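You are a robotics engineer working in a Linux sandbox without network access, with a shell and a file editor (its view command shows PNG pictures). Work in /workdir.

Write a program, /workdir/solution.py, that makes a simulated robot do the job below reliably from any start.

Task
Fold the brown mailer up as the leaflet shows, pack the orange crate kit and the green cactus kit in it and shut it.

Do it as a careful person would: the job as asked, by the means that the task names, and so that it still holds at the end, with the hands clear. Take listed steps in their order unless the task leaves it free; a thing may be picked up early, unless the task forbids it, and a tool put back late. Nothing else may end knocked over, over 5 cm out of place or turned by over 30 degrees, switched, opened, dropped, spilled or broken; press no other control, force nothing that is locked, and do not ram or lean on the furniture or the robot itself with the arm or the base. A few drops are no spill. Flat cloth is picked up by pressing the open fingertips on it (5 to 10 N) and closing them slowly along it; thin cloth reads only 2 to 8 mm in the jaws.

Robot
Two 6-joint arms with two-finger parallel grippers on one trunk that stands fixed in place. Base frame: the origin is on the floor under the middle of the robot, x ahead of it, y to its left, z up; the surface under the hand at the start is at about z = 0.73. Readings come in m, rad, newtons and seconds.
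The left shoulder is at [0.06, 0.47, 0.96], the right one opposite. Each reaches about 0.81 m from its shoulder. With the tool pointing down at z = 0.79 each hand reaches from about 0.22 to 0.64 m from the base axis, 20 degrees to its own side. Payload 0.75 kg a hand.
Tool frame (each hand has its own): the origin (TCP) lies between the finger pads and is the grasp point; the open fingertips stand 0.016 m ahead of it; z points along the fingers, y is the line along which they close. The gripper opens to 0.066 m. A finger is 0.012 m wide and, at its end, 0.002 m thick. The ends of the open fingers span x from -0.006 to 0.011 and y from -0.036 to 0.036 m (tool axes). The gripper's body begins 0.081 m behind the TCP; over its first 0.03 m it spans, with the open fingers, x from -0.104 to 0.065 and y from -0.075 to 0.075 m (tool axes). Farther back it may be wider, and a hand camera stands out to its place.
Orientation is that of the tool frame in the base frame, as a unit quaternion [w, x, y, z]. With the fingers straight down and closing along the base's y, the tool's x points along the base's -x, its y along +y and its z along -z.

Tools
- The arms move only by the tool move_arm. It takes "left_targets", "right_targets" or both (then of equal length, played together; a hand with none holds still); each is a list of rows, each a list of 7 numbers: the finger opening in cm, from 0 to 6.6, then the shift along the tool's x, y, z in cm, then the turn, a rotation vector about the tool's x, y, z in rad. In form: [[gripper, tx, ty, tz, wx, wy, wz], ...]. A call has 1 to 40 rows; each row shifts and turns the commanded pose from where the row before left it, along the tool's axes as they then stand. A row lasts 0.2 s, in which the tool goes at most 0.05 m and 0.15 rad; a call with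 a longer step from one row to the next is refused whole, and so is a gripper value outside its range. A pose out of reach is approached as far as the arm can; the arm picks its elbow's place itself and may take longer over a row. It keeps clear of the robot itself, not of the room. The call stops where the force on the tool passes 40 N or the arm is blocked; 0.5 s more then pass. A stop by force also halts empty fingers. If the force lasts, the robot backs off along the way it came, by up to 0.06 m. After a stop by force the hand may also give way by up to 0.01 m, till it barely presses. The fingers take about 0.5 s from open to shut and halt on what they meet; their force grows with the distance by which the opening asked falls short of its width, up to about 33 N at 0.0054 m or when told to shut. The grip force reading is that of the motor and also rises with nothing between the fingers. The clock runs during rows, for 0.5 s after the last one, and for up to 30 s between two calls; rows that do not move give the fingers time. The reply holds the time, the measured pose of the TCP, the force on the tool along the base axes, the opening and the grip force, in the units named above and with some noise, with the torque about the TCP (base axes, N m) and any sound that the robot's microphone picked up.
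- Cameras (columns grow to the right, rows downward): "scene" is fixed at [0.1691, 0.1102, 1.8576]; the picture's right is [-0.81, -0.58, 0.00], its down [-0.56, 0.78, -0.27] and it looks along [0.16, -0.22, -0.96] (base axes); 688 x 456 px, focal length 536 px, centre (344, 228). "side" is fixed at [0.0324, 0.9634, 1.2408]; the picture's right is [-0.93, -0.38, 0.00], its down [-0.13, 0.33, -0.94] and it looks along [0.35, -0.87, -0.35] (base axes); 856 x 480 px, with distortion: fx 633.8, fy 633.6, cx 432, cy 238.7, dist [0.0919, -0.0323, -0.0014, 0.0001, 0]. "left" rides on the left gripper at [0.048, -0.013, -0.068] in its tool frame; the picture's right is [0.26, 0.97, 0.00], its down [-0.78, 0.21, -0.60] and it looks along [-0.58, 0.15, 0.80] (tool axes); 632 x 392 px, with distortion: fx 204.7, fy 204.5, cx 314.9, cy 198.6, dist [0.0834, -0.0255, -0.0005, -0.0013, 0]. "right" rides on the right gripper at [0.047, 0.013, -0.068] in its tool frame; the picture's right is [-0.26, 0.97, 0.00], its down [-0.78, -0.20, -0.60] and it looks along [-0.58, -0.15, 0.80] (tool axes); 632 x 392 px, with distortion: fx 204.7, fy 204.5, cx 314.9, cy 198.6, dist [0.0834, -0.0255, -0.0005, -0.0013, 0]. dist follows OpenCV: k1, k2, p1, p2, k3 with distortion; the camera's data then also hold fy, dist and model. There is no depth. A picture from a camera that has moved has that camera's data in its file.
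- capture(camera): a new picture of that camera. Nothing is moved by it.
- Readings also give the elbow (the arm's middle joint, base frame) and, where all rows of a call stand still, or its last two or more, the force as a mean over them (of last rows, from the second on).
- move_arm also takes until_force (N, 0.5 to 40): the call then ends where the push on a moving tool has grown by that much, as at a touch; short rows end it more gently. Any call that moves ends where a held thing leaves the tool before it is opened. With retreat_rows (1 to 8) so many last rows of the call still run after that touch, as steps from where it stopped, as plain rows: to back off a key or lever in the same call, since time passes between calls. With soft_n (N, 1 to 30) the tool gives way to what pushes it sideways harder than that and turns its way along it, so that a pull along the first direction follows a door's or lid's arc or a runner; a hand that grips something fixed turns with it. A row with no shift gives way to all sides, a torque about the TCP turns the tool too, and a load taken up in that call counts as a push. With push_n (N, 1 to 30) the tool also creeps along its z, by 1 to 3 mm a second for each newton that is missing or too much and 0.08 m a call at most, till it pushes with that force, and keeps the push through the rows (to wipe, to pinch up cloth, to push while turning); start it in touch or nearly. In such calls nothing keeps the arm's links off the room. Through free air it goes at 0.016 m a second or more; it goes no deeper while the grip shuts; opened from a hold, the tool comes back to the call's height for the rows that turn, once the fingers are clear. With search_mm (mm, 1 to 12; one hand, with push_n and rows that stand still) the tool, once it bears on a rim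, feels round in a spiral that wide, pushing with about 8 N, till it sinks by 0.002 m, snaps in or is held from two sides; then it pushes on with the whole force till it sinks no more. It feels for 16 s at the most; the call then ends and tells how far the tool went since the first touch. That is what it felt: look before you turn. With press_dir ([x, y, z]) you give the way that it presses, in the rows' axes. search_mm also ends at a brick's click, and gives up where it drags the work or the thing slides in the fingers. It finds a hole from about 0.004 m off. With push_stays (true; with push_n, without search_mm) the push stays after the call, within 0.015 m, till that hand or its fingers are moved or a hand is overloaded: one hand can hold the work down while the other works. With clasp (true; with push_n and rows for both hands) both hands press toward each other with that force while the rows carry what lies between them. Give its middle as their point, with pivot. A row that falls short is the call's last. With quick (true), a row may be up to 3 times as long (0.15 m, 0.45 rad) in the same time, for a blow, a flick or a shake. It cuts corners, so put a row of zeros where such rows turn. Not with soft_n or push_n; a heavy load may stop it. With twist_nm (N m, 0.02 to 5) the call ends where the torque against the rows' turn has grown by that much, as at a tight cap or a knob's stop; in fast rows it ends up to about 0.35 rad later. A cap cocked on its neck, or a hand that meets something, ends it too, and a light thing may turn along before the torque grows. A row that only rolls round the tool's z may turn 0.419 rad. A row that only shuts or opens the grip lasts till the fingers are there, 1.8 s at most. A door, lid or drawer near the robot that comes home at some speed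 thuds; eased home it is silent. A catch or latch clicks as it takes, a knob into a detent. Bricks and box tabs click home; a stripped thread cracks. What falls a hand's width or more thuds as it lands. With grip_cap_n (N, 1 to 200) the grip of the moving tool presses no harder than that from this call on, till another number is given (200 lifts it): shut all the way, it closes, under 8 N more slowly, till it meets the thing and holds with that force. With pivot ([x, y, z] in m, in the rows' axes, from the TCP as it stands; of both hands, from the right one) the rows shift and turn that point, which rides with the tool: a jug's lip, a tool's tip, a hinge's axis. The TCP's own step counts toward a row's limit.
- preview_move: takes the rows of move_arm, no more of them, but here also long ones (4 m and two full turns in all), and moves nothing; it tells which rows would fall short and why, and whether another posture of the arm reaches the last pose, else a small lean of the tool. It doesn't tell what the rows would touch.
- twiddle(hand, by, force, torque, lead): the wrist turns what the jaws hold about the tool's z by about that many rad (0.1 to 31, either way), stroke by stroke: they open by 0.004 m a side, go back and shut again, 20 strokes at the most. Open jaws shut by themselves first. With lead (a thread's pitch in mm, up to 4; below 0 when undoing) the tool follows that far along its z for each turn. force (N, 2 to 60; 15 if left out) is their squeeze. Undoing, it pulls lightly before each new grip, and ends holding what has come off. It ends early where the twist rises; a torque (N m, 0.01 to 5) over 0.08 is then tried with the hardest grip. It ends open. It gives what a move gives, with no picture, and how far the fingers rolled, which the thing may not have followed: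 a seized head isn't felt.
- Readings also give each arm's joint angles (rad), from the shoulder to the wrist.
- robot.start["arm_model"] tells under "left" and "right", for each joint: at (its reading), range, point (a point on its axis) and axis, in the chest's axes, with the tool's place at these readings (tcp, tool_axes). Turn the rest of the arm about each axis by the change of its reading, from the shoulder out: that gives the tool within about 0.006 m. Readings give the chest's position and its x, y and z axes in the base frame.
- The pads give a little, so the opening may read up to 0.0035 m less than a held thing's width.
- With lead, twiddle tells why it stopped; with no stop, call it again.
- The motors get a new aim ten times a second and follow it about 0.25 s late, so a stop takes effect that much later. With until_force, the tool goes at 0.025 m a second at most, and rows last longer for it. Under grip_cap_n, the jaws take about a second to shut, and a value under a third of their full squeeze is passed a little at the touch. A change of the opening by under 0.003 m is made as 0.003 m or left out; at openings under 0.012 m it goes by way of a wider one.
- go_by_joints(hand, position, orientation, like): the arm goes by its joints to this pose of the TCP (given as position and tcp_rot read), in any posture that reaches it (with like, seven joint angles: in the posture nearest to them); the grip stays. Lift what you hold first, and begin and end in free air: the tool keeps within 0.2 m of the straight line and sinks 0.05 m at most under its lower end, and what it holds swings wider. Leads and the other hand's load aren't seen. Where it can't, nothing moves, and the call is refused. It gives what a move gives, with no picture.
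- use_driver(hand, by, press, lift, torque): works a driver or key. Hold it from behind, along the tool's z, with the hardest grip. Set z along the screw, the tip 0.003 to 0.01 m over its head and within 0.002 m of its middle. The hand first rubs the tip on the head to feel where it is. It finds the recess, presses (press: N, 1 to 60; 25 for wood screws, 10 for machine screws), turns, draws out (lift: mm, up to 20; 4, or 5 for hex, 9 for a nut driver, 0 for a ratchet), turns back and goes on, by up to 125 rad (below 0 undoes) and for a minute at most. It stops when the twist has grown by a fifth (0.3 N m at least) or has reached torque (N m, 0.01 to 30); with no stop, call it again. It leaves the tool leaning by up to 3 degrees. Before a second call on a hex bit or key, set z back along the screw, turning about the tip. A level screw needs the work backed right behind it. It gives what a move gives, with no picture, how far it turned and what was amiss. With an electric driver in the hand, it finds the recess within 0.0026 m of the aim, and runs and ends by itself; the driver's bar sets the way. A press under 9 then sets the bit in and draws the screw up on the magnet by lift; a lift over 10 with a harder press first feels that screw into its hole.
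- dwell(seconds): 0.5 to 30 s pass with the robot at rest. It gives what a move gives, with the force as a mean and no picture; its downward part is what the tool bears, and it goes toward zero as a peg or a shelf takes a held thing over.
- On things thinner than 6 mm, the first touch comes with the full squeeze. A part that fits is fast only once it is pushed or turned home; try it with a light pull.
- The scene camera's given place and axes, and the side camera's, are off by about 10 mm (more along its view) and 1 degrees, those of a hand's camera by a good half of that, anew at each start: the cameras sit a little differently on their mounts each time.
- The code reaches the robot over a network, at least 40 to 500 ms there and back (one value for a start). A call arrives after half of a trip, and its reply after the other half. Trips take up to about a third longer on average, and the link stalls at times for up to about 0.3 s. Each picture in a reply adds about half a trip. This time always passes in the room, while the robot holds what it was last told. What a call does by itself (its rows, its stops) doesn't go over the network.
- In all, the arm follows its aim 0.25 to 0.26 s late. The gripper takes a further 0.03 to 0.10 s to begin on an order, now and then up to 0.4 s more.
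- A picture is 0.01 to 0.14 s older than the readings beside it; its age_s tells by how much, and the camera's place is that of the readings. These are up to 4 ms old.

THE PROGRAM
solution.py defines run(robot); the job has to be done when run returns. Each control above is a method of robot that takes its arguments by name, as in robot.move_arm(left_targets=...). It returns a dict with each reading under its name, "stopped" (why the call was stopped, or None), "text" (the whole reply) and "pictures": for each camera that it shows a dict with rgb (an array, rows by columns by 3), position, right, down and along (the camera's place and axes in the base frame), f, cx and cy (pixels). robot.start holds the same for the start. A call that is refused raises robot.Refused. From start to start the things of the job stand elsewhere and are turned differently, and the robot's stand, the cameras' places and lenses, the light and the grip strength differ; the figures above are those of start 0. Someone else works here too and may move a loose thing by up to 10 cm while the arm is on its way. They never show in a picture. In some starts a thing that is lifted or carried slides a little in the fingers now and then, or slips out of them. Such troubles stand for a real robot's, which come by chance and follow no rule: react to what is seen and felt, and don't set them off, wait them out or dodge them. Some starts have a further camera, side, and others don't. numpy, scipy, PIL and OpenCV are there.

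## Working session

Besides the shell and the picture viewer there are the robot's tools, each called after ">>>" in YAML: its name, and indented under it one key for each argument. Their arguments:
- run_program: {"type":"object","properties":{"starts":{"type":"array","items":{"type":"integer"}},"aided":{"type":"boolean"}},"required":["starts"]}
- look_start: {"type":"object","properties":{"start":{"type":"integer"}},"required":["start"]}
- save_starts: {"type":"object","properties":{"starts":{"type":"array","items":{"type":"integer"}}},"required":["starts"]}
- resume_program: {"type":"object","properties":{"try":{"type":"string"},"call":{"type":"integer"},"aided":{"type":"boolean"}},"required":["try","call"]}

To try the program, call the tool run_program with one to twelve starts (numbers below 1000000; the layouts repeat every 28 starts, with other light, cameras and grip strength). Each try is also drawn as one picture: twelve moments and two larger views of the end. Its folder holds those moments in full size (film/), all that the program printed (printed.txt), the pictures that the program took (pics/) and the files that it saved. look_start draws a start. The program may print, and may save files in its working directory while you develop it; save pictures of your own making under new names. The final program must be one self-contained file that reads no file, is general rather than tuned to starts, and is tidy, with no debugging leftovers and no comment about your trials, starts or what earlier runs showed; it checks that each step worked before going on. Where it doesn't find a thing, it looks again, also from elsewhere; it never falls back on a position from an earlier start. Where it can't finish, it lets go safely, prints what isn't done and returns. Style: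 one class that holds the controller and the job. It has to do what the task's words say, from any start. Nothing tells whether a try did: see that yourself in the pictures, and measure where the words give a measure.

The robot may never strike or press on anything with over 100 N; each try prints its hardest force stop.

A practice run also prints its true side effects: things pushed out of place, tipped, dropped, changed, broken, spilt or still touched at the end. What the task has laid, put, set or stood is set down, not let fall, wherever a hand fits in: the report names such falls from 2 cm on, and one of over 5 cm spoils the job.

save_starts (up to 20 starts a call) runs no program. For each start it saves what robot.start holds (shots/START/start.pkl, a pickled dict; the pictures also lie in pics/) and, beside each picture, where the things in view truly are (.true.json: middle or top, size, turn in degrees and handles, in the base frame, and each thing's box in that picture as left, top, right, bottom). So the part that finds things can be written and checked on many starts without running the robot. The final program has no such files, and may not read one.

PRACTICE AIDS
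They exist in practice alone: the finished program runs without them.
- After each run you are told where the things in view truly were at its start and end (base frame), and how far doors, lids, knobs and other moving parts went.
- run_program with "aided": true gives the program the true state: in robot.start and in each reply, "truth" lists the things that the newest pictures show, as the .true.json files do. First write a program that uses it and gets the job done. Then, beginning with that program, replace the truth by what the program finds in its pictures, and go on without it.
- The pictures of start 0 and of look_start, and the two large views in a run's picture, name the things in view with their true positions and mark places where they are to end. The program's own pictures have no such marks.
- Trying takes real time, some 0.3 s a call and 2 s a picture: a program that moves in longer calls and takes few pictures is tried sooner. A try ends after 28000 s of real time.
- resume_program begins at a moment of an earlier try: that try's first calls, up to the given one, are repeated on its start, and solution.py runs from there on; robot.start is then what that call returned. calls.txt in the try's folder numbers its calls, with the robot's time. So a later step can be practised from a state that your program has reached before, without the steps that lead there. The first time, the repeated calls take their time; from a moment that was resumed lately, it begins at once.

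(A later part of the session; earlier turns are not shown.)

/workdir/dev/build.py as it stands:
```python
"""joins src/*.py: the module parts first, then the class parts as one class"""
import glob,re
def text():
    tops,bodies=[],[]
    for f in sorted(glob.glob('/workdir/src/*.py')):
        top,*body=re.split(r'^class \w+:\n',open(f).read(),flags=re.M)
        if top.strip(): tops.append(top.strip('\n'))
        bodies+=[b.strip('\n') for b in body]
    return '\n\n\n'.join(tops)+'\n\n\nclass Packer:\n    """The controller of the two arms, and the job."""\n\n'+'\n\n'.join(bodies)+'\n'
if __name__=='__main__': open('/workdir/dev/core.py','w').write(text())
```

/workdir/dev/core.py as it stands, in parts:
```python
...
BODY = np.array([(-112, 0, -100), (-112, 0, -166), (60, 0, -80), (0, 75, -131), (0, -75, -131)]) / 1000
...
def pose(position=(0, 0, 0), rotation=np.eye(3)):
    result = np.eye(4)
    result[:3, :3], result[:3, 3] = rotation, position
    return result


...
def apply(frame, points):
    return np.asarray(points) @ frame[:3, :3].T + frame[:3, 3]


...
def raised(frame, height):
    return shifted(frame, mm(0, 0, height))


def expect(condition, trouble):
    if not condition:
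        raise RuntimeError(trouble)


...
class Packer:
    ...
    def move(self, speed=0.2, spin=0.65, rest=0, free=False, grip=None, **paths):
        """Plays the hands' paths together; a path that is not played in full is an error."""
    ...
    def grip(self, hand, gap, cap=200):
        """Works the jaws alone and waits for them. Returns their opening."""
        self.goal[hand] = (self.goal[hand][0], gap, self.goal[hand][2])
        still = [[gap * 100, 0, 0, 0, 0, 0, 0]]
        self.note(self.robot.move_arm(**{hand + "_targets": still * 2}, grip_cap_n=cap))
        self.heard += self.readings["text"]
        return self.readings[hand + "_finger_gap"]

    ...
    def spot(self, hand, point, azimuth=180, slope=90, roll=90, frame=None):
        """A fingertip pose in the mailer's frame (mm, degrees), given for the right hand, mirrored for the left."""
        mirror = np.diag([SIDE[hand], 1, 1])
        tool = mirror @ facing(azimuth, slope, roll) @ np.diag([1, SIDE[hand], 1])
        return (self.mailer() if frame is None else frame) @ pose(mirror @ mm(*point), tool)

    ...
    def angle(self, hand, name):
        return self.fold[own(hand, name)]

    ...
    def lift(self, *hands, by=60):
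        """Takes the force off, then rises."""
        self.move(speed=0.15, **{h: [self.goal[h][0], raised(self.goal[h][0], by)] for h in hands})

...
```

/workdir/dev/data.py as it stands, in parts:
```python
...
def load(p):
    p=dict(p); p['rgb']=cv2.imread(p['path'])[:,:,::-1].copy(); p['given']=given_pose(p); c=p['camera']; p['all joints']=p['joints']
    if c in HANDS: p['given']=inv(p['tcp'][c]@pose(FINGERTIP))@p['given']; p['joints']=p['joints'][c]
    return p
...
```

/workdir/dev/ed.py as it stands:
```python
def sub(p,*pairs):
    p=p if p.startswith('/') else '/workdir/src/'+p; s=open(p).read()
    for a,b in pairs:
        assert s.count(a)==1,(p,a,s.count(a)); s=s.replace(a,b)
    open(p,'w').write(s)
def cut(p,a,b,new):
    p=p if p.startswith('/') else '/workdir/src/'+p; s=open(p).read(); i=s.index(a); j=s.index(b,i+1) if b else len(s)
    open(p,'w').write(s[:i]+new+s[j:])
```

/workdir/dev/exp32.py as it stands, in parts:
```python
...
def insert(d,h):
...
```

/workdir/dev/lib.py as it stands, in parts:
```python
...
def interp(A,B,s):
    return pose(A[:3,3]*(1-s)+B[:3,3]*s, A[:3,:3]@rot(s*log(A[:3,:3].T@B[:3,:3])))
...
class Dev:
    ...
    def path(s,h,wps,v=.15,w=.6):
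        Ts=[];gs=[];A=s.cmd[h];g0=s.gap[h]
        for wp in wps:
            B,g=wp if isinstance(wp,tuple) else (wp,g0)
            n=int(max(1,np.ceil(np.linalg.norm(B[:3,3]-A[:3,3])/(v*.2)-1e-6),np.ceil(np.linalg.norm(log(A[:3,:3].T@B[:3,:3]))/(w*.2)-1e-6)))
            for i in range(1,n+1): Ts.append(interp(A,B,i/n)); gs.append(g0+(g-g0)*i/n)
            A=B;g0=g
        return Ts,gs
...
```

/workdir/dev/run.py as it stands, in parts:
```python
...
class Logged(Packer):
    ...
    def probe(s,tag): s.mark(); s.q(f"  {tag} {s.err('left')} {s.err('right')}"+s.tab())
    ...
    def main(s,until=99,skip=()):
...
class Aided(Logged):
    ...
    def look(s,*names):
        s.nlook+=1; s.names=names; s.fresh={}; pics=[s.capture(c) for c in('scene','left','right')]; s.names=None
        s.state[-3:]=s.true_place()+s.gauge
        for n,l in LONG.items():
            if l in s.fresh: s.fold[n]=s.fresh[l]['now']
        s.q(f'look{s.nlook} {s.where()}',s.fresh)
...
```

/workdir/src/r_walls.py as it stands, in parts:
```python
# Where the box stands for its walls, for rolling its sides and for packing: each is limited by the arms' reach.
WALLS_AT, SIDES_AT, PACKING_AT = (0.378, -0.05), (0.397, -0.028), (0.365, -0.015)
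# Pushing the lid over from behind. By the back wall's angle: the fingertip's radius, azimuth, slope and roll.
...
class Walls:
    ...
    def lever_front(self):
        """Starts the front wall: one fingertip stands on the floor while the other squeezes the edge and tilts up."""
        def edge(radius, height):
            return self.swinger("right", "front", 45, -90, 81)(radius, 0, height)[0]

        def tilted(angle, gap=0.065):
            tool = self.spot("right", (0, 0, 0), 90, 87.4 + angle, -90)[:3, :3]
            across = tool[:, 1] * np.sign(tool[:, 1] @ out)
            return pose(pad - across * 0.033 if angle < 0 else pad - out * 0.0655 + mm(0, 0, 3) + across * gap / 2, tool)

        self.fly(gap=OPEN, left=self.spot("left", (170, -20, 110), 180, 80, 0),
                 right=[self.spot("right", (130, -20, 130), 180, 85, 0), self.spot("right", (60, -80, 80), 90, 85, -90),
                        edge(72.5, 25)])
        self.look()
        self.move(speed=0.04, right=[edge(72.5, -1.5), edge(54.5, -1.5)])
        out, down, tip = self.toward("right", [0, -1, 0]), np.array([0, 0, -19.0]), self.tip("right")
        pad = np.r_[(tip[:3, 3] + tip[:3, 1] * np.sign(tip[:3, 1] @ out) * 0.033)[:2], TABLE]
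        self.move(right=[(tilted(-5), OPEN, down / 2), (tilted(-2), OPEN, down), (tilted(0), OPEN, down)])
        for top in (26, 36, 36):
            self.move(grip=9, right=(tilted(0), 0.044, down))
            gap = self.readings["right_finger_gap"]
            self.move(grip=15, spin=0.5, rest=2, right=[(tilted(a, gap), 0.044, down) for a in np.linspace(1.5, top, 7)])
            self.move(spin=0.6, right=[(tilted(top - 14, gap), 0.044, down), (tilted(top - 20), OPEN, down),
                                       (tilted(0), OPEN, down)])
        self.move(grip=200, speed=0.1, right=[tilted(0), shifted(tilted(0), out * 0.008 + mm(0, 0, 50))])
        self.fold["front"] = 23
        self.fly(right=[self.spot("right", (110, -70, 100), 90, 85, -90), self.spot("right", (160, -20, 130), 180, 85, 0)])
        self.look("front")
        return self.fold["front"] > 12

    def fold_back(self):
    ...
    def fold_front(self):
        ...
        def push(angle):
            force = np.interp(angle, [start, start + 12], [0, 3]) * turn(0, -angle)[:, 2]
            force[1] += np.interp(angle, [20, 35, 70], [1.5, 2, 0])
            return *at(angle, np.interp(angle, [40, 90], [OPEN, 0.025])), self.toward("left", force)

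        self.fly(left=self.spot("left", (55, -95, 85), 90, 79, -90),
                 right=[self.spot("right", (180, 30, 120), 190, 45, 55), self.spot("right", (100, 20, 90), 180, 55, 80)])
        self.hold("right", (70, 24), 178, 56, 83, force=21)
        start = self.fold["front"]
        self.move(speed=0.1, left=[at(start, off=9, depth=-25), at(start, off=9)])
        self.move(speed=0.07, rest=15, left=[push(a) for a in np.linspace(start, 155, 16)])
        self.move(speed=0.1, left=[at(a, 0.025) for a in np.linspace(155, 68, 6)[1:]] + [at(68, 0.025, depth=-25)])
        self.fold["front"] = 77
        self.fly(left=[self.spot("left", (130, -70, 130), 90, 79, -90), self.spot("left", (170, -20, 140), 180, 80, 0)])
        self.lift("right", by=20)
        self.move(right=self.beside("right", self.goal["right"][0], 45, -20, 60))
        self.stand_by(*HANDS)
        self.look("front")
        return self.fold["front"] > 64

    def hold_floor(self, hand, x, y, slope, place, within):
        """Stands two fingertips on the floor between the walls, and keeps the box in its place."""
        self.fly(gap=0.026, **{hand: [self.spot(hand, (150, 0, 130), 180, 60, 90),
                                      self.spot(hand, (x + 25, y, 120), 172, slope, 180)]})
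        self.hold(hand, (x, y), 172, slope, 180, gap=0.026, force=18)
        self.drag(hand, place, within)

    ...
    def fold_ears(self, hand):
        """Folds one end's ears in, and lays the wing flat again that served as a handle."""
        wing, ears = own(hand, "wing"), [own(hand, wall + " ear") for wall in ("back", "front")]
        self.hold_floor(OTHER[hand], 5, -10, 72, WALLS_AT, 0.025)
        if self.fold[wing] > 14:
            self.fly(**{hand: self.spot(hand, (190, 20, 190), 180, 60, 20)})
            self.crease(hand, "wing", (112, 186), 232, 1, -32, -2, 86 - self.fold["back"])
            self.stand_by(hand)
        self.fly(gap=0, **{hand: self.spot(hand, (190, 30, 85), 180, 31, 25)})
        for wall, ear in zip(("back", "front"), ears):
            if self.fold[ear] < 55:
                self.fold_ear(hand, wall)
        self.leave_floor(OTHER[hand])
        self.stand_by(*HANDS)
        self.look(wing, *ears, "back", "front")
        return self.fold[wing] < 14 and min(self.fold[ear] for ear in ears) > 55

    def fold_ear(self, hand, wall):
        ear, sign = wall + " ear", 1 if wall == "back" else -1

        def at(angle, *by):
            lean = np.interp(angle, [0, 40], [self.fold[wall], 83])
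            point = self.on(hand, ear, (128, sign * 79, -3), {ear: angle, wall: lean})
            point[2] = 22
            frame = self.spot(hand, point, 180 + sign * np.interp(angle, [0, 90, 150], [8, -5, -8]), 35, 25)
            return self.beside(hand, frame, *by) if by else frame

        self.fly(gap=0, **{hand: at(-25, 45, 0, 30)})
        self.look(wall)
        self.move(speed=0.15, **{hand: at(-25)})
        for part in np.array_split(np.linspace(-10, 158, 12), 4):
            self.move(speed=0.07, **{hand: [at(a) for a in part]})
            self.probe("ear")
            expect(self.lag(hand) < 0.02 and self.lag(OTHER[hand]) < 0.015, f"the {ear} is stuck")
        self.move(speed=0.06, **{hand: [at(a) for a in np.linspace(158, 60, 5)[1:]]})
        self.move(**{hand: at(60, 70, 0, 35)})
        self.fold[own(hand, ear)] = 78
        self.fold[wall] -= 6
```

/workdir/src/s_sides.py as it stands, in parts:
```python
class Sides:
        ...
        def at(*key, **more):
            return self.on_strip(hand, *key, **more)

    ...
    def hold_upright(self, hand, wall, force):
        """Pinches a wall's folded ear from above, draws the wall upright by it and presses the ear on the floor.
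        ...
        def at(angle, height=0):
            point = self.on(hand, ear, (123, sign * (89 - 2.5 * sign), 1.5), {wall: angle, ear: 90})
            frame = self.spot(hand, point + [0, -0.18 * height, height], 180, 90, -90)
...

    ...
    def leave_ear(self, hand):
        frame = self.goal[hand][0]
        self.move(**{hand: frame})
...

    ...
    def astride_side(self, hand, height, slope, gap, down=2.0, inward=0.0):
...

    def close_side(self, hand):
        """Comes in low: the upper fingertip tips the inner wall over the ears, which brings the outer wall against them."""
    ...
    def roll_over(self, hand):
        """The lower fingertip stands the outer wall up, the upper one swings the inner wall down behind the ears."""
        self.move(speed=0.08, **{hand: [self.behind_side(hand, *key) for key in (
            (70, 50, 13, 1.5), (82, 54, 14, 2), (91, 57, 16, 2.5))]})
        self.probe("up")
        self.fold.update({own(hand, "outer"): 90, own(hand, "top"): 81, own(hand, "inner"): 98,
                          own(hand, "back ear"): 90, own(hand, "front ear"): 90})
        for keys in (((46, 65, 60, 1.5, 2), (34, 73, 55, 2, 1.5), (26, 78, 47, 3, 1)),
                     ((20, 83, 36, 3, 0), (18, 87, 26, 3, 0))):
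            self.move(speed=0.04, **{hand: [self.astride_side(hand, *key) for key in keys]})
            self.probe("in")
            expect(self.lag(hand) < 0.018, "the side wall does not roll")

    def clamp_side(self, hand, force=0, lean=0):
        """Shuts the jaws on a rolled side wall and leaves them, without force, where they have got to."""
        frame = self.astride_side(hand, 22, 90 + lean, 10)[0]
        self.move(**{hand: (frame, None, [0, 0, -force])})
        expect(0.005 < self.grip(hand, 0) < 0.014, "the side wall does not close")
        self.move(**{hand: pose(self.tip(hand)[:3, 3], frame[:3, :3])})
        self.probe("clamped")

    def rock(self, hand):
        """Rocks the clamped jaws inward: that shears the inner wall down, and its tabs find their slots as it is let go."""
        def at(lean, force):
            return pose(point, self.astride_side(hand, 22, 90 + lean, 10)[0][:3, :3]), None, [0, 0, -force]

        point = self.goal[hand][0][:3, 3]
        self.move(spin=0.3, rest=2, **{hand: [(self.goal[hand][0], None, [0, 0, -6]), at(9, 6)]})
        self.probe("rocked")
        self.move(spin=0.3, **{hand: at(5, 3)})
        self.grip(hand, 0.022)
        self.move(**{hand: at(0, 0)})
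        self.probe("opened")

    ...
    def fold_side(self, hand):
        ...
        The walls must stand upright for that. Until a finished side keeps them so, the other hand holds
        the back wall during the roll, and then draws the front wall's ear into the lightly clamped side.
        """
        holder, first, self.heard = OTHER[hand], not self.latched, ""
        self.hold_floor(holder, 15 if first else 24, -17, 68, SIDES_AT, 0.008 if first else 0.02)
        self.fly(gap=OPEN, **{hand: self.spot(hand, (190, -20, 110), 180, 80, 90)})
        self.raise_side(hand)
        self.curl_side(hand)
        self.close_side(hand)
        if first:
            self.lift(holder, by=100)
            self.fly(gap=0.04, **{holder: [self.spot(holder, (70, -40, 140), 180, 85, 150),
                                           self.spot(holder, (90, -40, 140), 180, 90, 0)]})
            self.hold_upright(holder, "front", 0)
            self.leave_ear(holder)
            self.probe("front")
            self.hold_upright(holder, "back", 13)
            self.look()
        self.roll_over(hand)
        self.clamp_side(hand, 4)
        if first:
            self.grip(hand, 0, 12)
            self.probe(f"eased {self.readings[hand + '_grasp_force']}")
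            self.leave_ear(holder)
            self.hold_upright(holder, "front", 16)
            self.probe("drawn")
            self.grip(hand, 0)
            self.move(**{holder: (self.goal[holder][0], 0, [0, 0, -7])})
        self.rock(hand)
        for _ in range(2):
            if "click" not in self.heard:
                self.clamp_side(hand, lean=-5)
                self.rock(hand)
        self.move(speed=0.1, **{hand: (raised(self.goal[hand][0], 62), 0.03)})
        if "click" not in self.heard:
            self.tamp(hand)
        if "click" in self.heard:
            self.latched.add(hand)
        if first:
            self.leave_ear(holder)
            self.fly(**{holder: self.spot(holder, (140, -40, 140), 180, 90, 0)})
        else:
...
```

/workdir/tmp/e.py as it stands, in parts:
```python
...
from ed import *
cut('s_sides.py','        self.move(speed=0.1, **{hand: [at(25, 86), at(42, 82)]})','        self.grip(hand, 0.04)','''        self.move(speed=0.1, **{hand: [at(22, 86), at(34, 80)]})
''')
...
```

```bash
cd /workdir
python3 - <<'E'
import sys; sys.path.insert(0,'dev')
from ed import *
sub('r_walls.py',
("""        self.move(speed=0.07, rest=15, left=[push(a) for a in np.linspace(start, 155, 16)])
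        self.move(speed=0.1, left=[at(a, 0.025) for a in np.linspace(155, 68, 6)[1:]] + [at(68, 0.025, depth=-25)])
        self.fold["front"] = 77
""","""        self.move(speed=0.07, rest=2, left=[push(a) for a in np.linspace(start, 155, 16)])
        for force in (12, 20, 24, 27, 30, 33):
            self.move(rest=3, left=(*at(155, 0.025), [0, 0, -force]))
            self.probe(f"press {force} {(self.tip('left')[2, 3] - TABLE) * 1000:.1f}")
            if self.tip("left")[2, 3] < TABLE + 0.023:
                break
        self.move(speed=0.08, left=[at(a, 0.025) for a in np.linspace(155, 68, 6)] + [at(68, 0.025, depth=-25)])
        self.fold.update({"front": 80, "left front ear": -28, "right front ear": -28})
"""),
("""        self.look("front")
        return self.fold["front"] > 64
""","""        self.look("front", "left front ear", "right front ear")
        return self.fold["front"] > 70
"""),
("""180 + sign * np.interp(angle, [0, 90, 150], [8, -5, -8]), 35, 25)""","""180 + sign * np.interp(angle, [0, 90, 170], [8, -5, -24]), 35, 25)"""),
("""        self.fly(gap=0, **{hand: at(-25, 45, 0, 30)})
        self.look(wall)
        self.move(speed=0.15, **{hand: at(-25)})
        for part in np.array_split(np.linspace(-10, 158, 12), 4):
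""","""        start = self.angle(hand, ear) - 22
        self.fly(gap=0, **{hand: at(start, 45, 0, 30)})
        self.look(wall)
        self.move(speed=0.15, **{hand: at(start)})
        for part in np.array_split(np.linspace(start + 15, 174, 14), 4):
"""),
("np.linspace(158, 60, 5)[1:]","np.linspace(174, 70, 5)[1:]"),("at(60, 70, 0, 35)","at(70, 70, 0, 35)"),('ear)] = 78','ear)] = 87'))
cut('s_sides.py',"        for keys in (((46, 65","    def clamp_side","""        for keys in (((46, 65, 60, 1.5, 2), (34, 73, 55, 2, 1.5), (26, 81, 47, 2, 1), (21, 92, 38, 2, 0)),
                     ((20, 97, 32, 1, 0), (20, 93, 24, 1, 0), (20, 88, 17, 1, 0), (20, 86, 13.5, 1, 0))):
            self.move(speed=0.04, spin=0.3, **{hand: [self.astride_side(hand, *key) for key in keys]})
            self.probe("in")
            expect(self.lag(hand) < 0.018, "the side wall does not roll")
        self.grip(hand, 0.0103)
        self.probe("g10")

""")
cut('s_sides.py',"        self.close_side(hand)\n        if first:","        self.move(speed=0.1, **{hand: (raised(self.goal[hand][0], 62)","""        if first:
            self.lift(holder, by=100)
            self.fly(gap=0.04, **{holder: [self.spot(holder, (70, -40, 140), 180, 85, 150),
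                                           self.spot(holder, (90, -40, 140), 180, 90, 0)]})
            self.hold_upright(holder, "front", 0)
            self.leave_ear(holder)
            self.probe("front")
            self.hold_upright(holder, "back", 13)
            self.look()
        self.close_side(hand)
        self.roll_over(hand)
        for lean in (0, -5, -5):
            if "click" not in self.heard:
                self.clamp_side(hand, lean=lean)
                self.rock(hand)
        self.grip(hand, 0.022)
""")
E
sed -n '/def fold_side/,$p' src/s_sides.py; dev/DRY 21 8 12 2>&1 | tail -30
```

```text
    def fold_side(self, hand):
        """Stands the outer wall up, rolls the inner wall over the ears and presses its tabs into the floor.

        The walls must stand upright for that. Until a finished side keeps them so, the other hand holds
        the back wall during the roll, and then draws the front wall's ear into the lightly clamped side.
        """
        holder, first, self.heard = OTHER[hand], not self.latched, ""
        self.hold_floor(holder, 15 if first else 24, -17, 68, SIDES_AT, 0.008 if first else 0.02)
        self.fly(gap=OPEN, **{hand: self.spot(hand, (190, -20, 110), 180, 80, 90)})
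        self.raise_side(hand)
        self.curl_side(hand)
        if first:
            self.lift(holder, by=100)
            self.fly(gap=0.04, **{holder: [self.spot(holder, (70, -40, 140), 180, 85, 150),
                                           self.spot(holder, (90, -40, 140), 180, 90, 0)]})
            self.hold_upright(holder, "front", 0)
            self.leave_ear(holder)
            self.probe("front")
            self.hold_upright(holder, "back", 13)
            self.look()
        self.close_side(hand)
        self.roll_over(hand)
        for lean in (0, -5, -5):
            if "click" not in self.heard:
                self.clamp_side(hand, lean=lean)
                self.rock(hand)
        self.grip(hand, 0.022)
        self.move(speed=0.1, **{hand: (raised(self.goal[hand][0], 62), 0.03)})
        if "click" not in self.heard:
            self.tamp(hand)
        if "click" in self.heard:
            self.latched.add(hand)
        if first:
            self.leave_ear(holder)
            self.fly(**{holder: self.spot(holder, (140, -40, 140), 180, 90, 0)})
        else:
            self.leave_floor(holder)
        self.stand_by(holder)
        if hand in self.latched:
            self.fly(gap=0.04, **{hand: self.astride_side(hand, 85, 90, 10)[0]})
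            self.look()
            self.carry(hand, SIDES_AT if first else PACKING_AT)
            self.lift(hand, by=70)
        self.fly(**{hand: self.spot(hand, (150, -25, 130), 180, 80, 80)})
        self.stand_by(hand)
        self.look(*(own(hand, name) for name in ("outer", "top", "inner")), "back", "front")
        return hand in self.latched
151 fold_side:1335>roll_over:1259 l 4 l.d405/lw=5
152 fold_side:1335>roll_over:1266 l 13 HANDS 9 cmd 19 l.d405/lw=-1 l.d405/lid=-0 l.d405/tuck=-0
153 fold_side:1335>roll_over:1266 l 7 HANDS 8 cmd 11 l.d405/lid=-0 l.d405/tuck=3 l.d405/lw=-0
154 fold_side:1338>clamp_side:1275 l 1 HANDS 18 cmd 35 l.d405/lid=-0 l.d405/tuck=3 l.d405/lw=0
155 fold_side:1338>clamp_side:1277 l 1 HANDS 18 cmd 35 l.d405/lid=-0 l.d405/tuck=3 l.d405/lw=0
156 fold_side:1339>rock:1286 l 4 HANDS 10 cmd 15 l.d405/lid=-0 l.d405/tuck=3 l.d405/lw=0
157 fold_side:1339>rock:1288 l 2 HANDS 10 cmd 19 l.d405/lid=-0 l.d405/tuck=3 l.d405/lw=0
158 fold_side:1339>rock:1290 l 1 HANDS 18 cmd 35 l.d405/lid=-0 l.d405/tuck=3 l.d405/lw=0
159 fold_side:1338>clamp_side:1275 l 1 l.d405/lid=0 l.d405/tuck=2 l.d405/lw=0
160 fold_side:1338>clamp_side:1277 l 1 l.d405/lid=0 l.d405/tuck=2 l.d405/lw=0
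161 fold_side:1339>rock:1286 l 6 HANDS 10 cmd 15 l.d405/lid=-0 l.d405/tuck=2 l.d405/lw=-0
162 fold_side:1339>rock:1288 l 2 HANDS 10 cmd 19 l.d405/lid=-0 l.d405/tuck=3 l.d405/lw=-0
163 fold_side:1339>rock:1290 l 1 HANDS 18 cmd 36 l.d405/lid=-0 l.d405/tuck=3 l.d405/lw=0
164 fold_side:1338>clamp_side:1275 l 1 l.d405/lid=0 l.d405/tuck=2 l.d405/lw=0
165 fold_side:1338>clamp_side:1277 l 1 l.d405/lid=0 l.d405/tuck=2 l.d405/lw=0
166 fold_side:1339>rock:1286 l 6 HANDS 10 cmd 15 l.d405/lid=-0 l.d405/tuck=2 l.d405/lw=-0
167 fold_side:1339>rock:1288 l 2 HANDS 10 cmd 19 l.d405/lid=-0 l.d405/tuck=3 l.d405/lw=-0
168 fold_side:1339>rock:1290 l 1 HANDS 18 cmd 36 l.d405/lid=-0 l.d405/tuck=3 l.d405/lw=0
169 fold_side:1341 l 4 l.d405/lid=2 l.d405/tuck=0 l.d405/lw=3
170 tamp:10>tamp:1306 l 1 l.d405/tuck=0
171 tamp:10>tamp:1308 l 3 l.d405/tuck=0
172 tamp:1312>lift:710 l 3 l.d405/tuck=0
173 leave_floor:1110>lift:710 r 7 HANDS 17 cmd 17 r.rail/lid=-1 r.rail/rw=1 r.rail/tuck=-1
174 fold_side:1350>leave_floor:1111 r 13 r.rail/tuck=-0
176 fold_side:1353 l 1 l.d405/tuck=1
177 carry:1295>clamp_side:1275 l 2 l.d405/lid=-0 l.d405/tuck=0 l.d405/lw=0
178 carry:1295>clamp_side:1277 l 1 l.d405/lid=-0 l.d405/tuck=3 l.d405/lw=0
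179 fold_side:1355>carry:1299 l 3 l.d405/lid=-1 l.d405/tuck=-0 l.d405/lw=-1
180 fold_side:1356>lift:710 l 4 l.d405/lid=-0 l.d405/tuck=0 l.d405/lw=0
== 21: 12 fold the left side wall 80s
```

```bash
cd /workdir; dev/DRY 21 8 11 2>&1 | grep -v "^[0-9]* [^ ]* [lr]* *[0-9]* *\(\([lr]\.[a-z0-9]*/[a-z]*=-\?[0-9]* *\)*\)$" | cut -c1-140 | head -30; echo; dev/DRY 21 9 10 2>&1 | grep "fold_ear:" | cut -c1-150 | head -24
```

```text
5 fold_front:1087 l 16 HANDS 10 cmd 29 l.rail/plate=0 l.d405/plate=0 l.cam/plate=0
6 fold_front:1089 l 2 HANDS 10 cmd 25 
7 fold_front:1089 l 1 HANDS 10 cmd 28 
8 fold_front:1089 l 1 HANDS 10 cmd 30 
9 fold_front:1089 l 1 HANDS 10 cmd 31 
10 fold_front:1089 l 1 HANDS 10 cmd 33 
11 fold_front:1089 l 1 HANDS 10 cmd 34 
12 fold_front:1093 l 14 HANDS 10 cmd 25
== 21: 8 fold the front wall 31s
== 21: 9 fold the right ears 43s
== 21: 10 fold the left ears 40s
93 fold_side:1332>hold_upright:1214 l 13 left REACH q3=0.20 left Q2LIM 1.53 left Q5LIM 
94 fold_side:1332>hold_upright:1217 l 3 left REACH q3=0.20 left Q2LIM 1.58 left Q5LIM l.cam/table=-16 l.cam/lw=8
95 fold_side:1332>hold_upright:1219 l 34 left REACH q3=0.20 left Q2LIM 1.58 left Q5LIM l.cam/table=-16 l.cam/lw=8
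99 fold_side:1335>roll_over:1266 r 13 HANDS 2 cmd 9 r.d405/rw=-1 r.d405/lid=-0 r.d405/tuck=-0
100 fold_side:1335>roll_over:1266 r 7 HANDS 2 cmd 2 r.d405/lid=-0 r.d405/tuck=3 r.d405/rw=-0
101 fold_side:1338>clamp_side:1275 r 1 HANDS 20 cmd 26 r.d405/lid=-0 r.d405/tuck=3 r.d405/rw=0
102 fold_side:1338>clamp_side:1277 r 1 HANDS 20 cmd 26 r.d405/lid=-0 r.d405/tuck=3 r.d405/rw=0
103 fold_side:1339>rock:1286 r 4 HANDS 3 cmd 9 r.d405/lid=-0 r.d405/tuck=3 r.d405/rw=0
104 fold_side:1339>rock:1288 r 2 HANDS 5 cmd 13 r.d405/lid=-0 r.d405/tuck=3 r.d405/rw=0
105 fold_side:1339>rock:1290 r 1 HANDS 20 cmd 26 r.d405/lid=-0 r.d405/tuck=3 r.d405/rw=0
108 fold_side:1339>rock:1286 r 6 HANDS 2 cmd 9 r.d405/lid=-0 r.d405/tuck=2 r.d405/rw=-0
109 fold_side:1339>rock:1288 r 2 HANDS 5 cmd 13 r.d405/lid=-0 r.d405/tuck=3 r.d405/rw=-0
110 fold_side:1339>rock:1290 r 1 HANDS 20 cmd 26 r.d405/lid=-0 r.d405/tuck=3 r.d405/rw=0
113 fold_side:1339>rock:1286 r 6 HANDS 2 cmd 9 r.d405/lid=-0 r.d405/tuck=2 r.d405/rw=-0
114 fold_side:1339>rock:1288 r 2 HANDS 5 cmd 13 r.d405/lid=-0 r.d405/tuck=3 r.d405/rw=-0
115 fold_side:1339>rock:1290 r 1 HANDS 20 cmd 26 r.d405/lid=-0 r.d405/tuck=3 r.d405/rw=0
116 fold_side:1341 r 4 HANDS 20 cmd 26 r.d405/lid=2 r.d405/tuck=0 r.d405/rw=3
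== 21: 11 fold the right side wall 114s
```

```bash
cd /workdir; cat > dev/DR <<'E'
#!/bin/bash
# DR layout first last pattern : dry run, only serious lines (or lines matching pattern)
cd /workdir; dev/DRY $1 $2 $3 2>&1 | grep -E "REACH|LIM|SING|Error|Traceback|line |==|cmd ([0-9]|1[0-3]|-[0-9]+)( |$)|table=-|plate=-${4:+|$4}" | cut -c1-${W:-130}
E
chmod +x dev/DR; dev/DR 21 5 12 "fold_ear:" | awk '!/fold_ear:/ || n++<14'
```

```text
== 21: 5 lift the lid 43s
== 21: 6 lift the front wall 28s
== 21: 7 fold the back wall 23s
== 21: 8 fold the front wall 29s
81 fold_ears:1124>fold_ear:1143 r 2 r.rail/plate=6
82 fold_ears:1124>fold_ear:1145 r 4 r.rail/plate=12
85 fold_ears:1124>fold_ear:1145 r 3 r.rail/rbe=4
== 21: 9 fold the right ears 53s
108 fold_ears:1124>fold_ear:1145 l 3 l.rail/lbe=3
== 21: 10 fold the left ears 39s
148 fold_side:1335>roll_over:1266 r 13 HANDS 2 cmd 9 r.d405/lid=8
149 fold_side:1335>roll_over:1266 r 7 HANDS 2 cmd 2
152 fold_side:1339>rock:1286 r 4 HANDS 3 cmd 9
153 fold_side:1339>rock:1288 r 2 HANDS 5 cmd 13
157 fold_side:1339>rock:1286 r 6 HANDS 2 cmd 9
158 fold_side:1339>rock:1288 r 2 HANDS 5 cmd 13
162 fold_side:1339>rock:1286 r 6 HANDS 2 cmd 9
163 fold_side:1339>rock:1288 r 2 HANDS 5 cmd 13
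== 21: 11 fold the right side wall 107s
202 fold_side:1335>roll_over:1266 l 7 HANDS 8 cmd 11
== 21: 12 fold the left side wall 80s
```

```bash
cd /workdir; python3 - <<'E'
import sys; sys.path.insert(0,'dev')
from ed import *
sub('s_sides.py',("(26, 81, 47, 2, 1), (21, 92, 38, 2, 0)","(26, 81, 47, 2, 1), (21, 89, 38, 2, 0)"),
("((20, 97, 32, 1, 0), (20, 93, 24, 1, 0), (20, 88, 17, 1, 0), (20, 86, 13.5, 1, 0))","((20, 92, 32, 1, 0), (20, 88, 24, 1, 0), (20, 85, 18, 1, 0), (20, 85, 14, 1, 0))"),("at(9, 6)","at(8, 7)"))
E
python3 dev/build.py; cat > solution.py <<'E'
import sys; sys.path.insert(0,'/workdir/dev')
from run import *
class X(Aided):
    def attempt(s,what,step,*a):
        if not step(*a): raise RuntimeError('check failed')
def run(robot):
    X(robot).main(until=12)
E
```

```text
(no output)
```

>>> resume_program:
  try: "083_start133"
  call: 165
  aided: true

```text
start 133: the program ran to its end; ended at 369 s after 57 calls; force stops 2, the hardest at 47 N; side effects: mailer is still touched; mailer right front ear is still touched; picture: runs/104_start133/film.png
truly, at the start (base frame, m): brown mailer middle [0.297, -0.045, 0.731], turned -93.0 degrees; orange crate kit middle [0.491, 0.193, 0.738], turned -96.0 degrees; brown mailer inside top [0.301, -0.046, 0.733], turned -93.0 degrees; green cactus kit middle [0.346, 0.296, 0.739], turned -103.0 degrees; brown mailer left inner wall middle [0.308, 0.143, 0.731], turned to 0.0 degrees (shut 90.0, open 0.0); brown mailer left wall top middle [0.306, 0.109, 0.731], turned to 0.0 degrees (shut 90.0, open 0.0); brown mailer left outer wall middle [0.304, 0.074, 0.731], turned to -0.0 degrees (shut 90.0, open 0.0); pink-potted cactus middle [0.43, 0.365, 0.753], turned -81.0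 degrees; brown mailer left back ear middle [0.39, 0.059, 0.731], turned to 0.0 degrees (shut 90.0, open 0.0); blue-potted cactus middle [0.49, 0.365, 0.745], turned -63.0 degrees; brown mailer left lid wing middle [0.477, 0.044, 0.731], turned to 0.0 degrees (shut 90.0, open 0.0); brown mailer left front ear middle [0.217, 0.07, 0.731], turned to -0.0 degrees (shut 90.0, open 0.0); red-potted cactus middle [0.43, 0.425, 0.745], turned -90.0 degrees; brown mailer front wall middle [0.209, -0.04, 0.731], turned to 0.0 degrees (shut 90.0, open 0.0); white-potted cactus middle [0.55, 0.365, 0.749], turned -45.0 degrees; brown mailer right outer wall middle [0.29, -0.165, 0.731], turned to -0.0 degrees (shut 90.0, open 0.0)
truly, at the end (base frame, m): brown mailer middle [0.415, -0.03, 0.732], turned -99.0 degrees; orange crate kit middle [0.345, 0.414, 0.738], turned 45.0 degrees; brown mailer inside top [0.419, -0.031, 0.733], turned -99.0 degrees; green cactus kit middle [0.346, 0.296, 0.739], turned -103.0 degrees; brown mailer right front ear middle [0.321, -0.12, 0.759], turned to -43.2 degrees (shut 90.0, open 0.0); brown mailer front wall middle [0.354, -0.021, 0.762], turned to 80.9 degrees (shut 90.0, open 0.0); brown mailer back wall middle [0.487, -0.042, 0.759], turned to 58.5 degrees (shut 90.0, open 0.0); brown mailer left outer wall middle [0.434, 0.088, 0.732], turned to 0.6 degrees (shut 90.0, open 0.0); brown mailer left front ear middle [0.361, 0.087, 0.76], turned to -24.4 degrees (shut 90.0, open 0.0); brown mailer right outer wall middle [0.396, -0.149, 0.732], turned to -0.0 degrees (shut 90.0, open 0.0); brown mailer right wall top middle [0.391, -0.183, 0.732], turned to 0.1 degrees (shut 90.0, open 0.0); brown mailer right back ear middle [0.452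, -0.124, 0.77], turned to 84.6 degrees (shut 90.0, open 0.0); brown mailer right inner wall middle [0.385, -0.217, 0.732], turned to 0.0 degrees (shut 90.0, open 0.0); brown mailer left back ear middle [0.504, 0.067, 0.757], turned to -1.0 degrees (shut 90.0, open 0.0); brown mailer left wall top middle [0.439, 0.123, 0.732], turned to -0.1 degrees (shut 90.0, open 0.0); brown mailer lid middle [0.537, -0.049, 0.828], turned to -7.0 degrees (shut 90.0, open 0.0)
truly, parts that move: brown mailer left inner wall turns from 90 (shut) to 0 (open) degrees: 0 at the start, 0 to 0 on the way, -0 at the end; brown mailer left wall top turns from 90 (shut) to 0 (open) degrees: 0 at the start, -0.1 to 0 on the way, -0.1 at the end; brown mailer left outer wall turns from 90 (shut) to 0 (open) degrees: -0 at the start, -0 to 0.6 on the way, 0.6 at the end; brown mailer left back ear turns from 90 (shut) to 0 (open) degrees: 0 at the start, -1.1 to 0 on the way, -1 at the end; brown mailer left lid wing turns from 90 (shut) to 0 (open) degrees: 0 at the start, 0 to 0.3 on the way, 0.3 at the end; brown mailer left front ear turns from 90 (shut) to 0 (open) degrees: -0 at the start, -55 to 0.9 on the way, -24.4 at the end; brown mailer front wall turns from 90 (shut) to 0 (open) degrees: 0 at the start, 0 to 154.2 on the way, 80.9 at the end; brown mailer right outer wall turns from 90 (shut) to 0 (open) degrees: -0 at the start, -0 to -0 on the way, -0 at the end
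```

```bash
cd /workdir; dev/LG 104 133 'rw|L|lw'
```

```text
resumed /workdir/runs/083_start133/ck_08_277.7.pkl 277.7
== 8 fold the front wall (call 166, 279s, real cpu 1s)
171 look21 fold_front>hold | 390,-40,-93 F=24 B=73
175   press 12 29.9 le-4,11,4 g24.7 re-3,4,-0 g0.0 | 403,-37,-100 F=146 B=70 lfe=-26 rfe=-26
176   press 20 27.4 le-4,10,1 g24.3 re-3,4,-0 g0.0 | 403,-37,-100 F=148 B=70 lfe=-32 rfe=-32
177   press 24 23.8 le-4,8,-2 g24.3 re-3,4,-0 g0.0 | 403,-37,-100 F=151 B=70 lfe=-44 rfe=-44
178   press 27 22.1 le-4,9,-4 g24.3 re-3,4,-0 g0.0 | 403,-37,-100 F=154 B=70 lfe=-55 rfe=-55
186 look22 fold_front | 402,-37,-100 lfe=-26 rfe=-27
== 9 fold the right ears (call 187, 314s, real cpu 1s)
192 look23 hold_floor>hold | 402,-37,-100 F=78 B=70 lfe=-26 rfe=-27
198 look24 fold_ears>crease | 402,-38,-100 F=78 B=70 lfe=-26 rfe=-27
209 look25 fold_ears>fold_ear | 403,-38,-100 F=78 B=70 lfe=-26 rfe=-27
220 look26 fold_ears>fold_ear | 403,-38,-100 F=78 B=58 lfe=-26 rfe=-27 rbe=85
   STOPPED fold_ears>fold_ear:1143 stopped in row 2 (right hand): the force on the tool passed its limit at 42 N (the reading
   STOPPED fold_ears>fold_ear:1143 stopped in row 1 (right hand): the force on the tool passed its limit at 47 N (the reading
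GAVE UP stopped in row 1 (right hand): the force on the tool passed its limit at 47 N (the readings are from after the stop); the commanded pose is no
```

```bash
cd /workdir; grep "  ear" runs/104_start133/log.txt | cut -c1-140; tail -3 runs/104_start133/calls.txt; python3 - <<'E'
import pickle,numpy as np,sys
sys.path.insert(0,'dev'); from core import *
np.set_printoptions(precision=3,suppress=True)
log,pics=pickle.load(open('runs/104_start133/log.pkl','rb'))
for r in log[-4:]:
    w,x,y,z=r['right_tcp_rot']; T=pose(r['right_position'],Rotation.from_quat([x,y,z,w]).as_matrix())
    print(r['clock'],r['right_position'],r['right_ft_force'],r['left_ft_force'],np.array(r['right_joint angles']),r['stopped'] and r['stopped'][:50]); print(apply(T,BODY).ravel())
E
sed -n 1,40p dev/geo.py | cut -c1-200
```

```text
211 354s   ear le-1,1,2 g26.6 re-0,3,0 g0.0 | 403,-38,-100 F=78 B=82 L=-7 lfe=-26 rw=-3 rfe=-27 rbe=25
212 356s   ear le-1,1,2 g26.6 re-0,0,-2 g0.0 | 403,-38,-100 F=78 B=74 lfe=-26 rw=-3 rfe=-27 rbe=90
213 357s   ear le-1,1,2 g26.6 re-2,1,1 g0.0 | 403,-38,-100 F=78 B=67 L=-7 lfe=-26 rw=-3 rfe=-27 rbe=133
214 358s   ear le-1,1,2 g26.6 re-2,-1,1 g0.0 | 403,-38,-100 F=78 B=57 L=-7 lfe=-26 rw=-3 rfe=-27 rbe=163
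220 365.4 s capture
221 367.2 s move_arm
222 368.5 s move_arm
362.2 [0.3966, -0.2295, 0.7983] [4.6, 0.9, -6.0] [-1.8, 4.1, 21.1] [ 0.265  0.515  0.     2.251  1.784  0.827 -2.272] None
[ 0.435 -0.263  0.94   0.423 -0.315  0.977  0.35  -0.318  0.799  0.309
 -0.301  0.898  0.434 -0.367  0.848]
363.9 [0.2814, -0.1903, 0.7947] [3.7, 0.9, -7.7] [-2.0, 3.4, 22.6] [ 0.628  0.426  0.     2.602  2.459  0.866 -2.632] None
[ 0.318 -0.226  0.936  0.301 -0.277  0.974  0.228 -0.275  0.796  0.189
 -0.254  0.895  0.308 -0.33   0.845]
367.2 [0.2924, -0.1526, 0.7781] [0.3, -1.1, 0.5] [-3.6, 4.7, 2.8] [ 0.731  0.541  0.     2.487  2.592  0.887 -2.655] stopped in row 2 (right hand): the force on the to
[ 0.327 -0.193  0.919  0.309 -0.245  0.955  0.238 -0.236  0.777  0.197
 -0.217  0.876  0.316 -0.294  0.825]
368.5 [0.2938, -0.1506, 0.7782] [-1.0, -0.1, -0.5] [-1.3, 1.8, 2.7] [ 0.733  0.548  0.     2.48   2.597  0.894 -2.66 ] stopped in row 1 (right hand): the force on the to
[ 0.327 -0.192  0.919  0.309 -0.244  0.955  0.239 -0.234  0.776  0.198
 -0.216  0.875  0.317 -0.292  0.825]
"""dry run: kinematics and clearances of the job's paths, no simulator"""
import pickle,os
from core import *
import core
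from scipy.spatial import cKDTree
np.set_printoptions(precision=1,suppress=True,linewidth=190)
def boxpts(x,y,z,step=8):
    g=[np.linspace(a,b,max(2,int((b-a)/step)+1)) for a,b in(x,y,z)]
    P=np.stack(np.meshgrid(*g),-1).reshape(-1,3)
    return P[np.any([np.isin(P[:,i],(g[i][0],g[i][-1])) for i in range(3)],0)]
def parts(hand,gap):
    out={}
    for s,n in((1,'f+'),(-1,'f-')):
        P=[]
        for d in np.r_[0:30:2,30:98:5]:
            w=4.8+min(d,75)*.31; t=2+min(d,75)*.39
            for u in np.linspace(-1,1,5):
                P+= [(u*w,s*gap*500,-d),(u*max(4.8,w*.45),s*(gap*500+t),-d)]
        out[n]=np.array(P)
    out['rail']=boxpts((-23,17),(-75,75),(-131,-97))
    out['d405']=np.vstack([boxpts((-110,-62),(-22,22),(-166,-100)),boxpts((-62,-20),(-15,15),(-150,-125))])
    out['cam']=boxpts((34,60),np.array((-12,12))+13*SIDE[hand],(-104,-80))
    out['body']=boxpts((-25,25),(-30,30),(-230,-131),12)
    return {k:v/1000 for k,v in out.items()}
def panel_pts(name,step=.003):
    o=np.array(PANELS[name][3],np.float32)/1000; lo,hi=o.min(0),o.max(0)
    G=np.stack(np.meshgrid(*[np.linspace(a,b,int((b-a)/step)+2) for a,b in zip(lo,hi)]),-1).reshape(-1,2)
    G=G[[cv2.pointPolygonTest(o*1000,tuple(map(float,g*1000)),True)>-.1 for g in G]]
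    return np.c_[G,np.full(len(G),.0015)]
PP={n:panel_pts(n) for n in PANELS}; TREES={n:cKDTree(p) for n,p in PP.items()}
def clear(hand,T,gap,M,fold,lim=8,skip=()):
    res={}; F=panel_frames(fold)
    for k,P in parts(hand,gap).items():
        W=apply(T,P)
        if k[0]!='f':
            z=(W[:,2].min()-TABLE)*1000
            if z<lim: res[k,'table']=z
        d=np.hypot(np.maximum(W[:,0]-.18,0),np.maximum(W[:,2]-.835,0)).min()*1000
        if d<lim+5: res[k,'plate']=d
        for n in PANELS:
```

View /workdir/runs/104_start133/film.png

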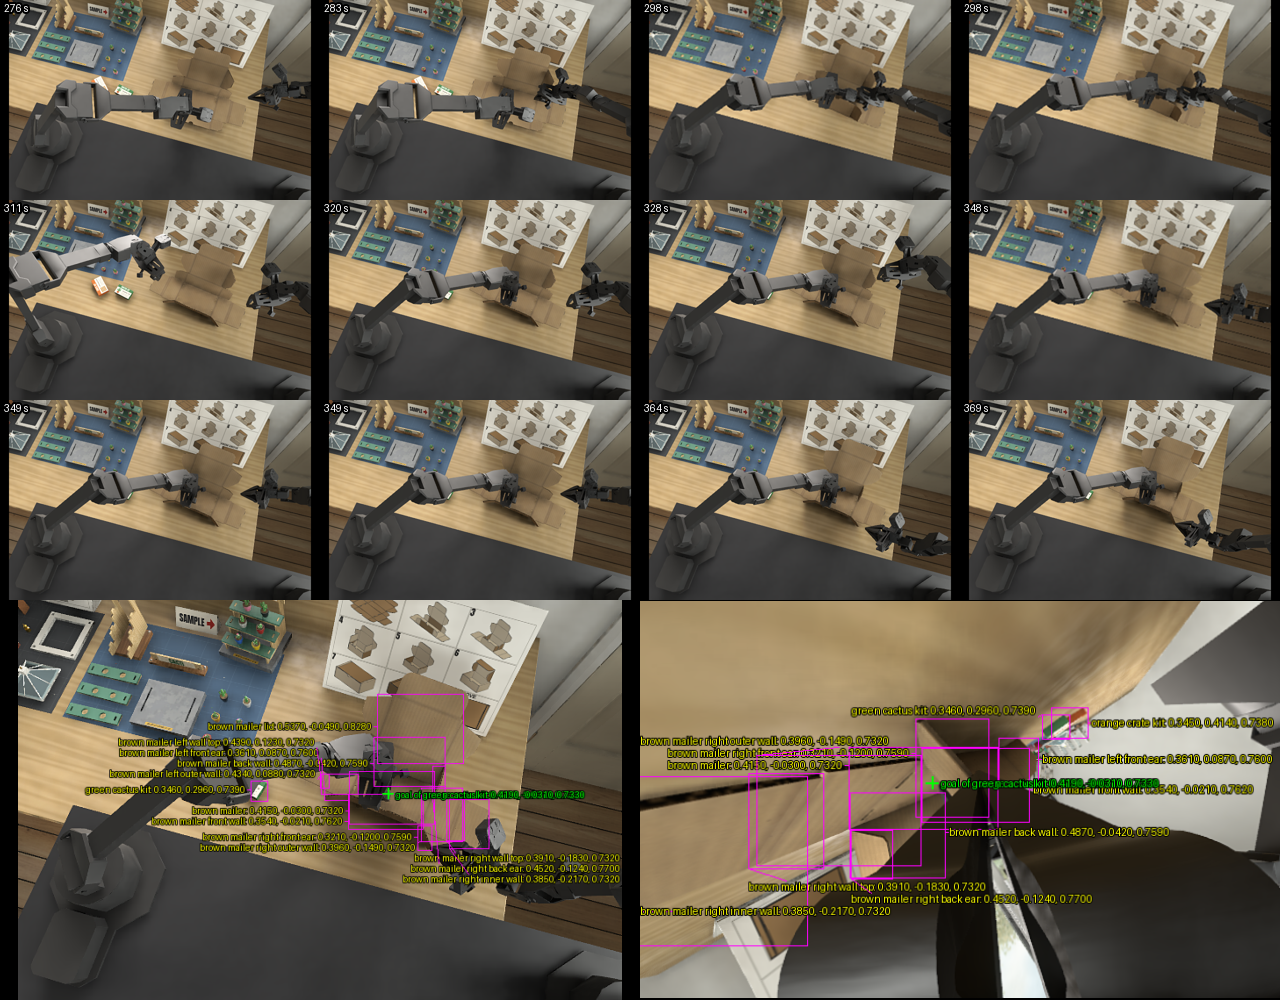

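```bash
cd /workdir; python3 - <<'E'
import sys; sys.path.insert(0,'dev')
from ed import *
sub('r_walls.py',("""        self.fly(gap=0, **{hand: at(start, 45, 0, 30)})
""","""        self.fly(gap=0, **{hand: at(start, *ray(start + 12) * [40, -40 * sign], 20)})
"""),("self.hold_floor(OTHER[hand], 5, -10, 72, WALLS_AT, 0.025)","self.hold_floor(OTHER[hand], 5, -10, 72, EARS_AT, 0.012)"),
("WALLS_AT, SIDES_AT, PACKING_AT = (0.378, -0.05), (0.397, -0.028), (0.365, -0.015)","WALLS_AT, EARS_AT, SIDES_AT, PACKING_AT = (0.378, -0.05), (0.4, -0.04), (0.397, -0.028), (0.365, -0.015)"))
E
dev/DR 21 5 10 "fold_ear:|crease"
```

```text
== 21: 5 lift the lid 43s
== 21: 6 lift the front wall 28s
== 21: 7 fold the back wall 23s
== 21: 8 fold the front wall 29s
82 fold_ears:1124>fold_ear:1141 r 4 r.rail/plate=8
87 fold_ears:1124>fold_ear:1145 r 3 r.rail/rbe=4
== 21: 9 fold the right ears 55s
110 fold_ears:1124>fold_ear:1145 l 3 l.rail/lbe=3
== 21: 10 fold the left ears 39s
```

>>> resume_program:
  try: "104_start133"
  call: 186
  aided: true

```text
start 133: the program ran to its end; ended at 584 s after 171 calls; force stops 0; side effects: mailer right back ear is still touched; mailer left back ear is still touched; mailer right front ear is still touched; mailer lid is still touched; mailer right inner is still touched; picture: runs/105_start133/film.png
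truly, at the start (base frame, m): brown mailer middle [0.297, -0.045, 0.731], turned -93.0 degrees; orange crate kit middle [0.491, 0.193, 0.738], turned -96.0 degrees; brown mailer inside top [0.301, -0.046, 0.733], turned -93.0 degrees; green cactus kit middle [0.346, 0.296, 0.739], turned -103.0 degrees; brown mailer left inner wall middle [0.308, 0.143, 0.731], turned to 0.0 degrees (shut 90.0, open 0.0); brown mailer left wall top middle [0.306, 0.109, 0.731], turned to 0.0 degrees (shut 90.0, open 0.0); brown mailer left outer wall middle [0.304, 0.074, 0.731], turned to -0.0 degrees (shut 90.0, open 0.0); pink-potted cactus middle [0.43, 0.365, 0.753], turned -81.0 degrees; brown mailer left back ear middle [0.39, 0.059, 0.731], turned to 0.0 degrees (shut 90.0, open 0.0); blue-potted cactus middle [0.49, 0.365, 0.745], turned -63.0 degrees; brown mailer left lid wing middle [0.477, 0.044, 0.731], turned to 0.0 degrees (shut 90.0, open 0.0); brown mailer left front ear middle [0.217, 0.07, 0.731], turned to -0.0 degrees (shut 90.0, open 0.0); red-potted cactus middle [0.43, 0.425, 0.745], turned -90.0 degrees; brown mailer front wall middle [0.209, -0.04, 0.731], turned to 0.0 degrees (shut 90.0, open 0.0); white-potted cactus middle [0.55, 0.365, 0.749], turned -45.0 degrees; brown mailer right outer wall middle [0.29, -0.165, 0.731], turned to -0.0 degrees (shut 90.0, open 0.0)
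truly, at the end (base frame, m): brown mailer middle [0.397, -0.012, 0.731], turned -100.0 degrees; orange crate kit middle [0.345, 0.414, 0.738], turned 45.0 degrees; brown mailer inside top [0.401, -0.012, 0.733], turned -100.0 degrees; green cactus kit middle [0.346, 0.296, 0.739], turned -103.0 degrees; brown mailer left back ear middle [0.441, 0.067, 0.761], turned to 90.6 degrees (shut 90.0, open 0.0); brown mailer right back ear middle [0.412, -0.101, 0.761], turned to 89.3 degrees (shut 90.0, open 0.0); brown mailer right front ear middle [0.349, -0.09, 0.764], turned to 88.4 degrees (shut 90.0, open 0.0); brown mailer right inner wall middle [0.376, -0.13, 0.748], turned to 59.7 degrees (shut 90.0, open 0.0); brown mailer left front ear middle [0.378, 0.08, 0.764], turned to 85.3 degrees (shut 90.0, open 0.0); brown mailer right outer wall middle [0.376, -0.13, 0.731], turned to -0.0 degrees (shut 90.0, open 0.0); brown mailer left outer wall middle [0.417, 0.107, 0.732], turned to 0.3 degrees (shut 90.0, open 0.0); brown mailer right wall top middle [0.371, -0.16, 0.735], turned to 102.1 degrees (shut 90.0, open 0.0); brown mailer left wall top middle [0.423, 0.141, 0.732], turned to -0.1 degrees (shut 90.0, open 0.0); brown mailer left lid wing middle [0.473, 0.077, 0.849], turned to 0.2 degrees (shut 90.0, open 0.0); brown mailer back wall middle [0.451, -0.021, 0.763], turned to 92.4 degrees (shut 90.0, open 0.0); brown mailer right lid wing middle [0.441, -0.121, 0.849], turned to -5.3 degrees (shut 90.0, open 0.0)
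truly, parts that move: brown mailer left inner wall turns from 90 (shut) to 0 (open) degrees: 0 at the start, -0.1 to 0 on the way, -0.1 at the end; brown mailer left wall top turns from 90 (shut) to 0 (open) degrees: 0 at the start, -0.1 to 0 on the way, -0.1 at the end; brown mailer left outer wall turns from 90 (shut) to 0 (open) degrees: -0 at the start, -0 to 0.8 on the way, 0.3 at the end; brown mailer left back ear turns from 90 (shut) to 0 (open) degrees: 0 at the start, -1.1 to 164.7 on the way, 90.6 at the end; brown mailer left lid wing turns from 90 (shut) to 0 (open) degrees: 0 at the start, 0 to 0.3 on the way, 0.2 at the end; brown mailer left front ear turns from 90 (shut) to 0 (open) degrees: -0 at the start, -74.9 to 166.7 on the way, 85.3 at the end; brown mailer front wall turns from 90 (shut) to 0 (open) degrees: 0 at the start, 0 to 160.2 on the way, 86.1 at the end; brown mailer right outer wall turns from 90 (shut) to 0 (open) degrees: -0 at the start, -0.1 to 71.1 on the way, -0 at the end
```

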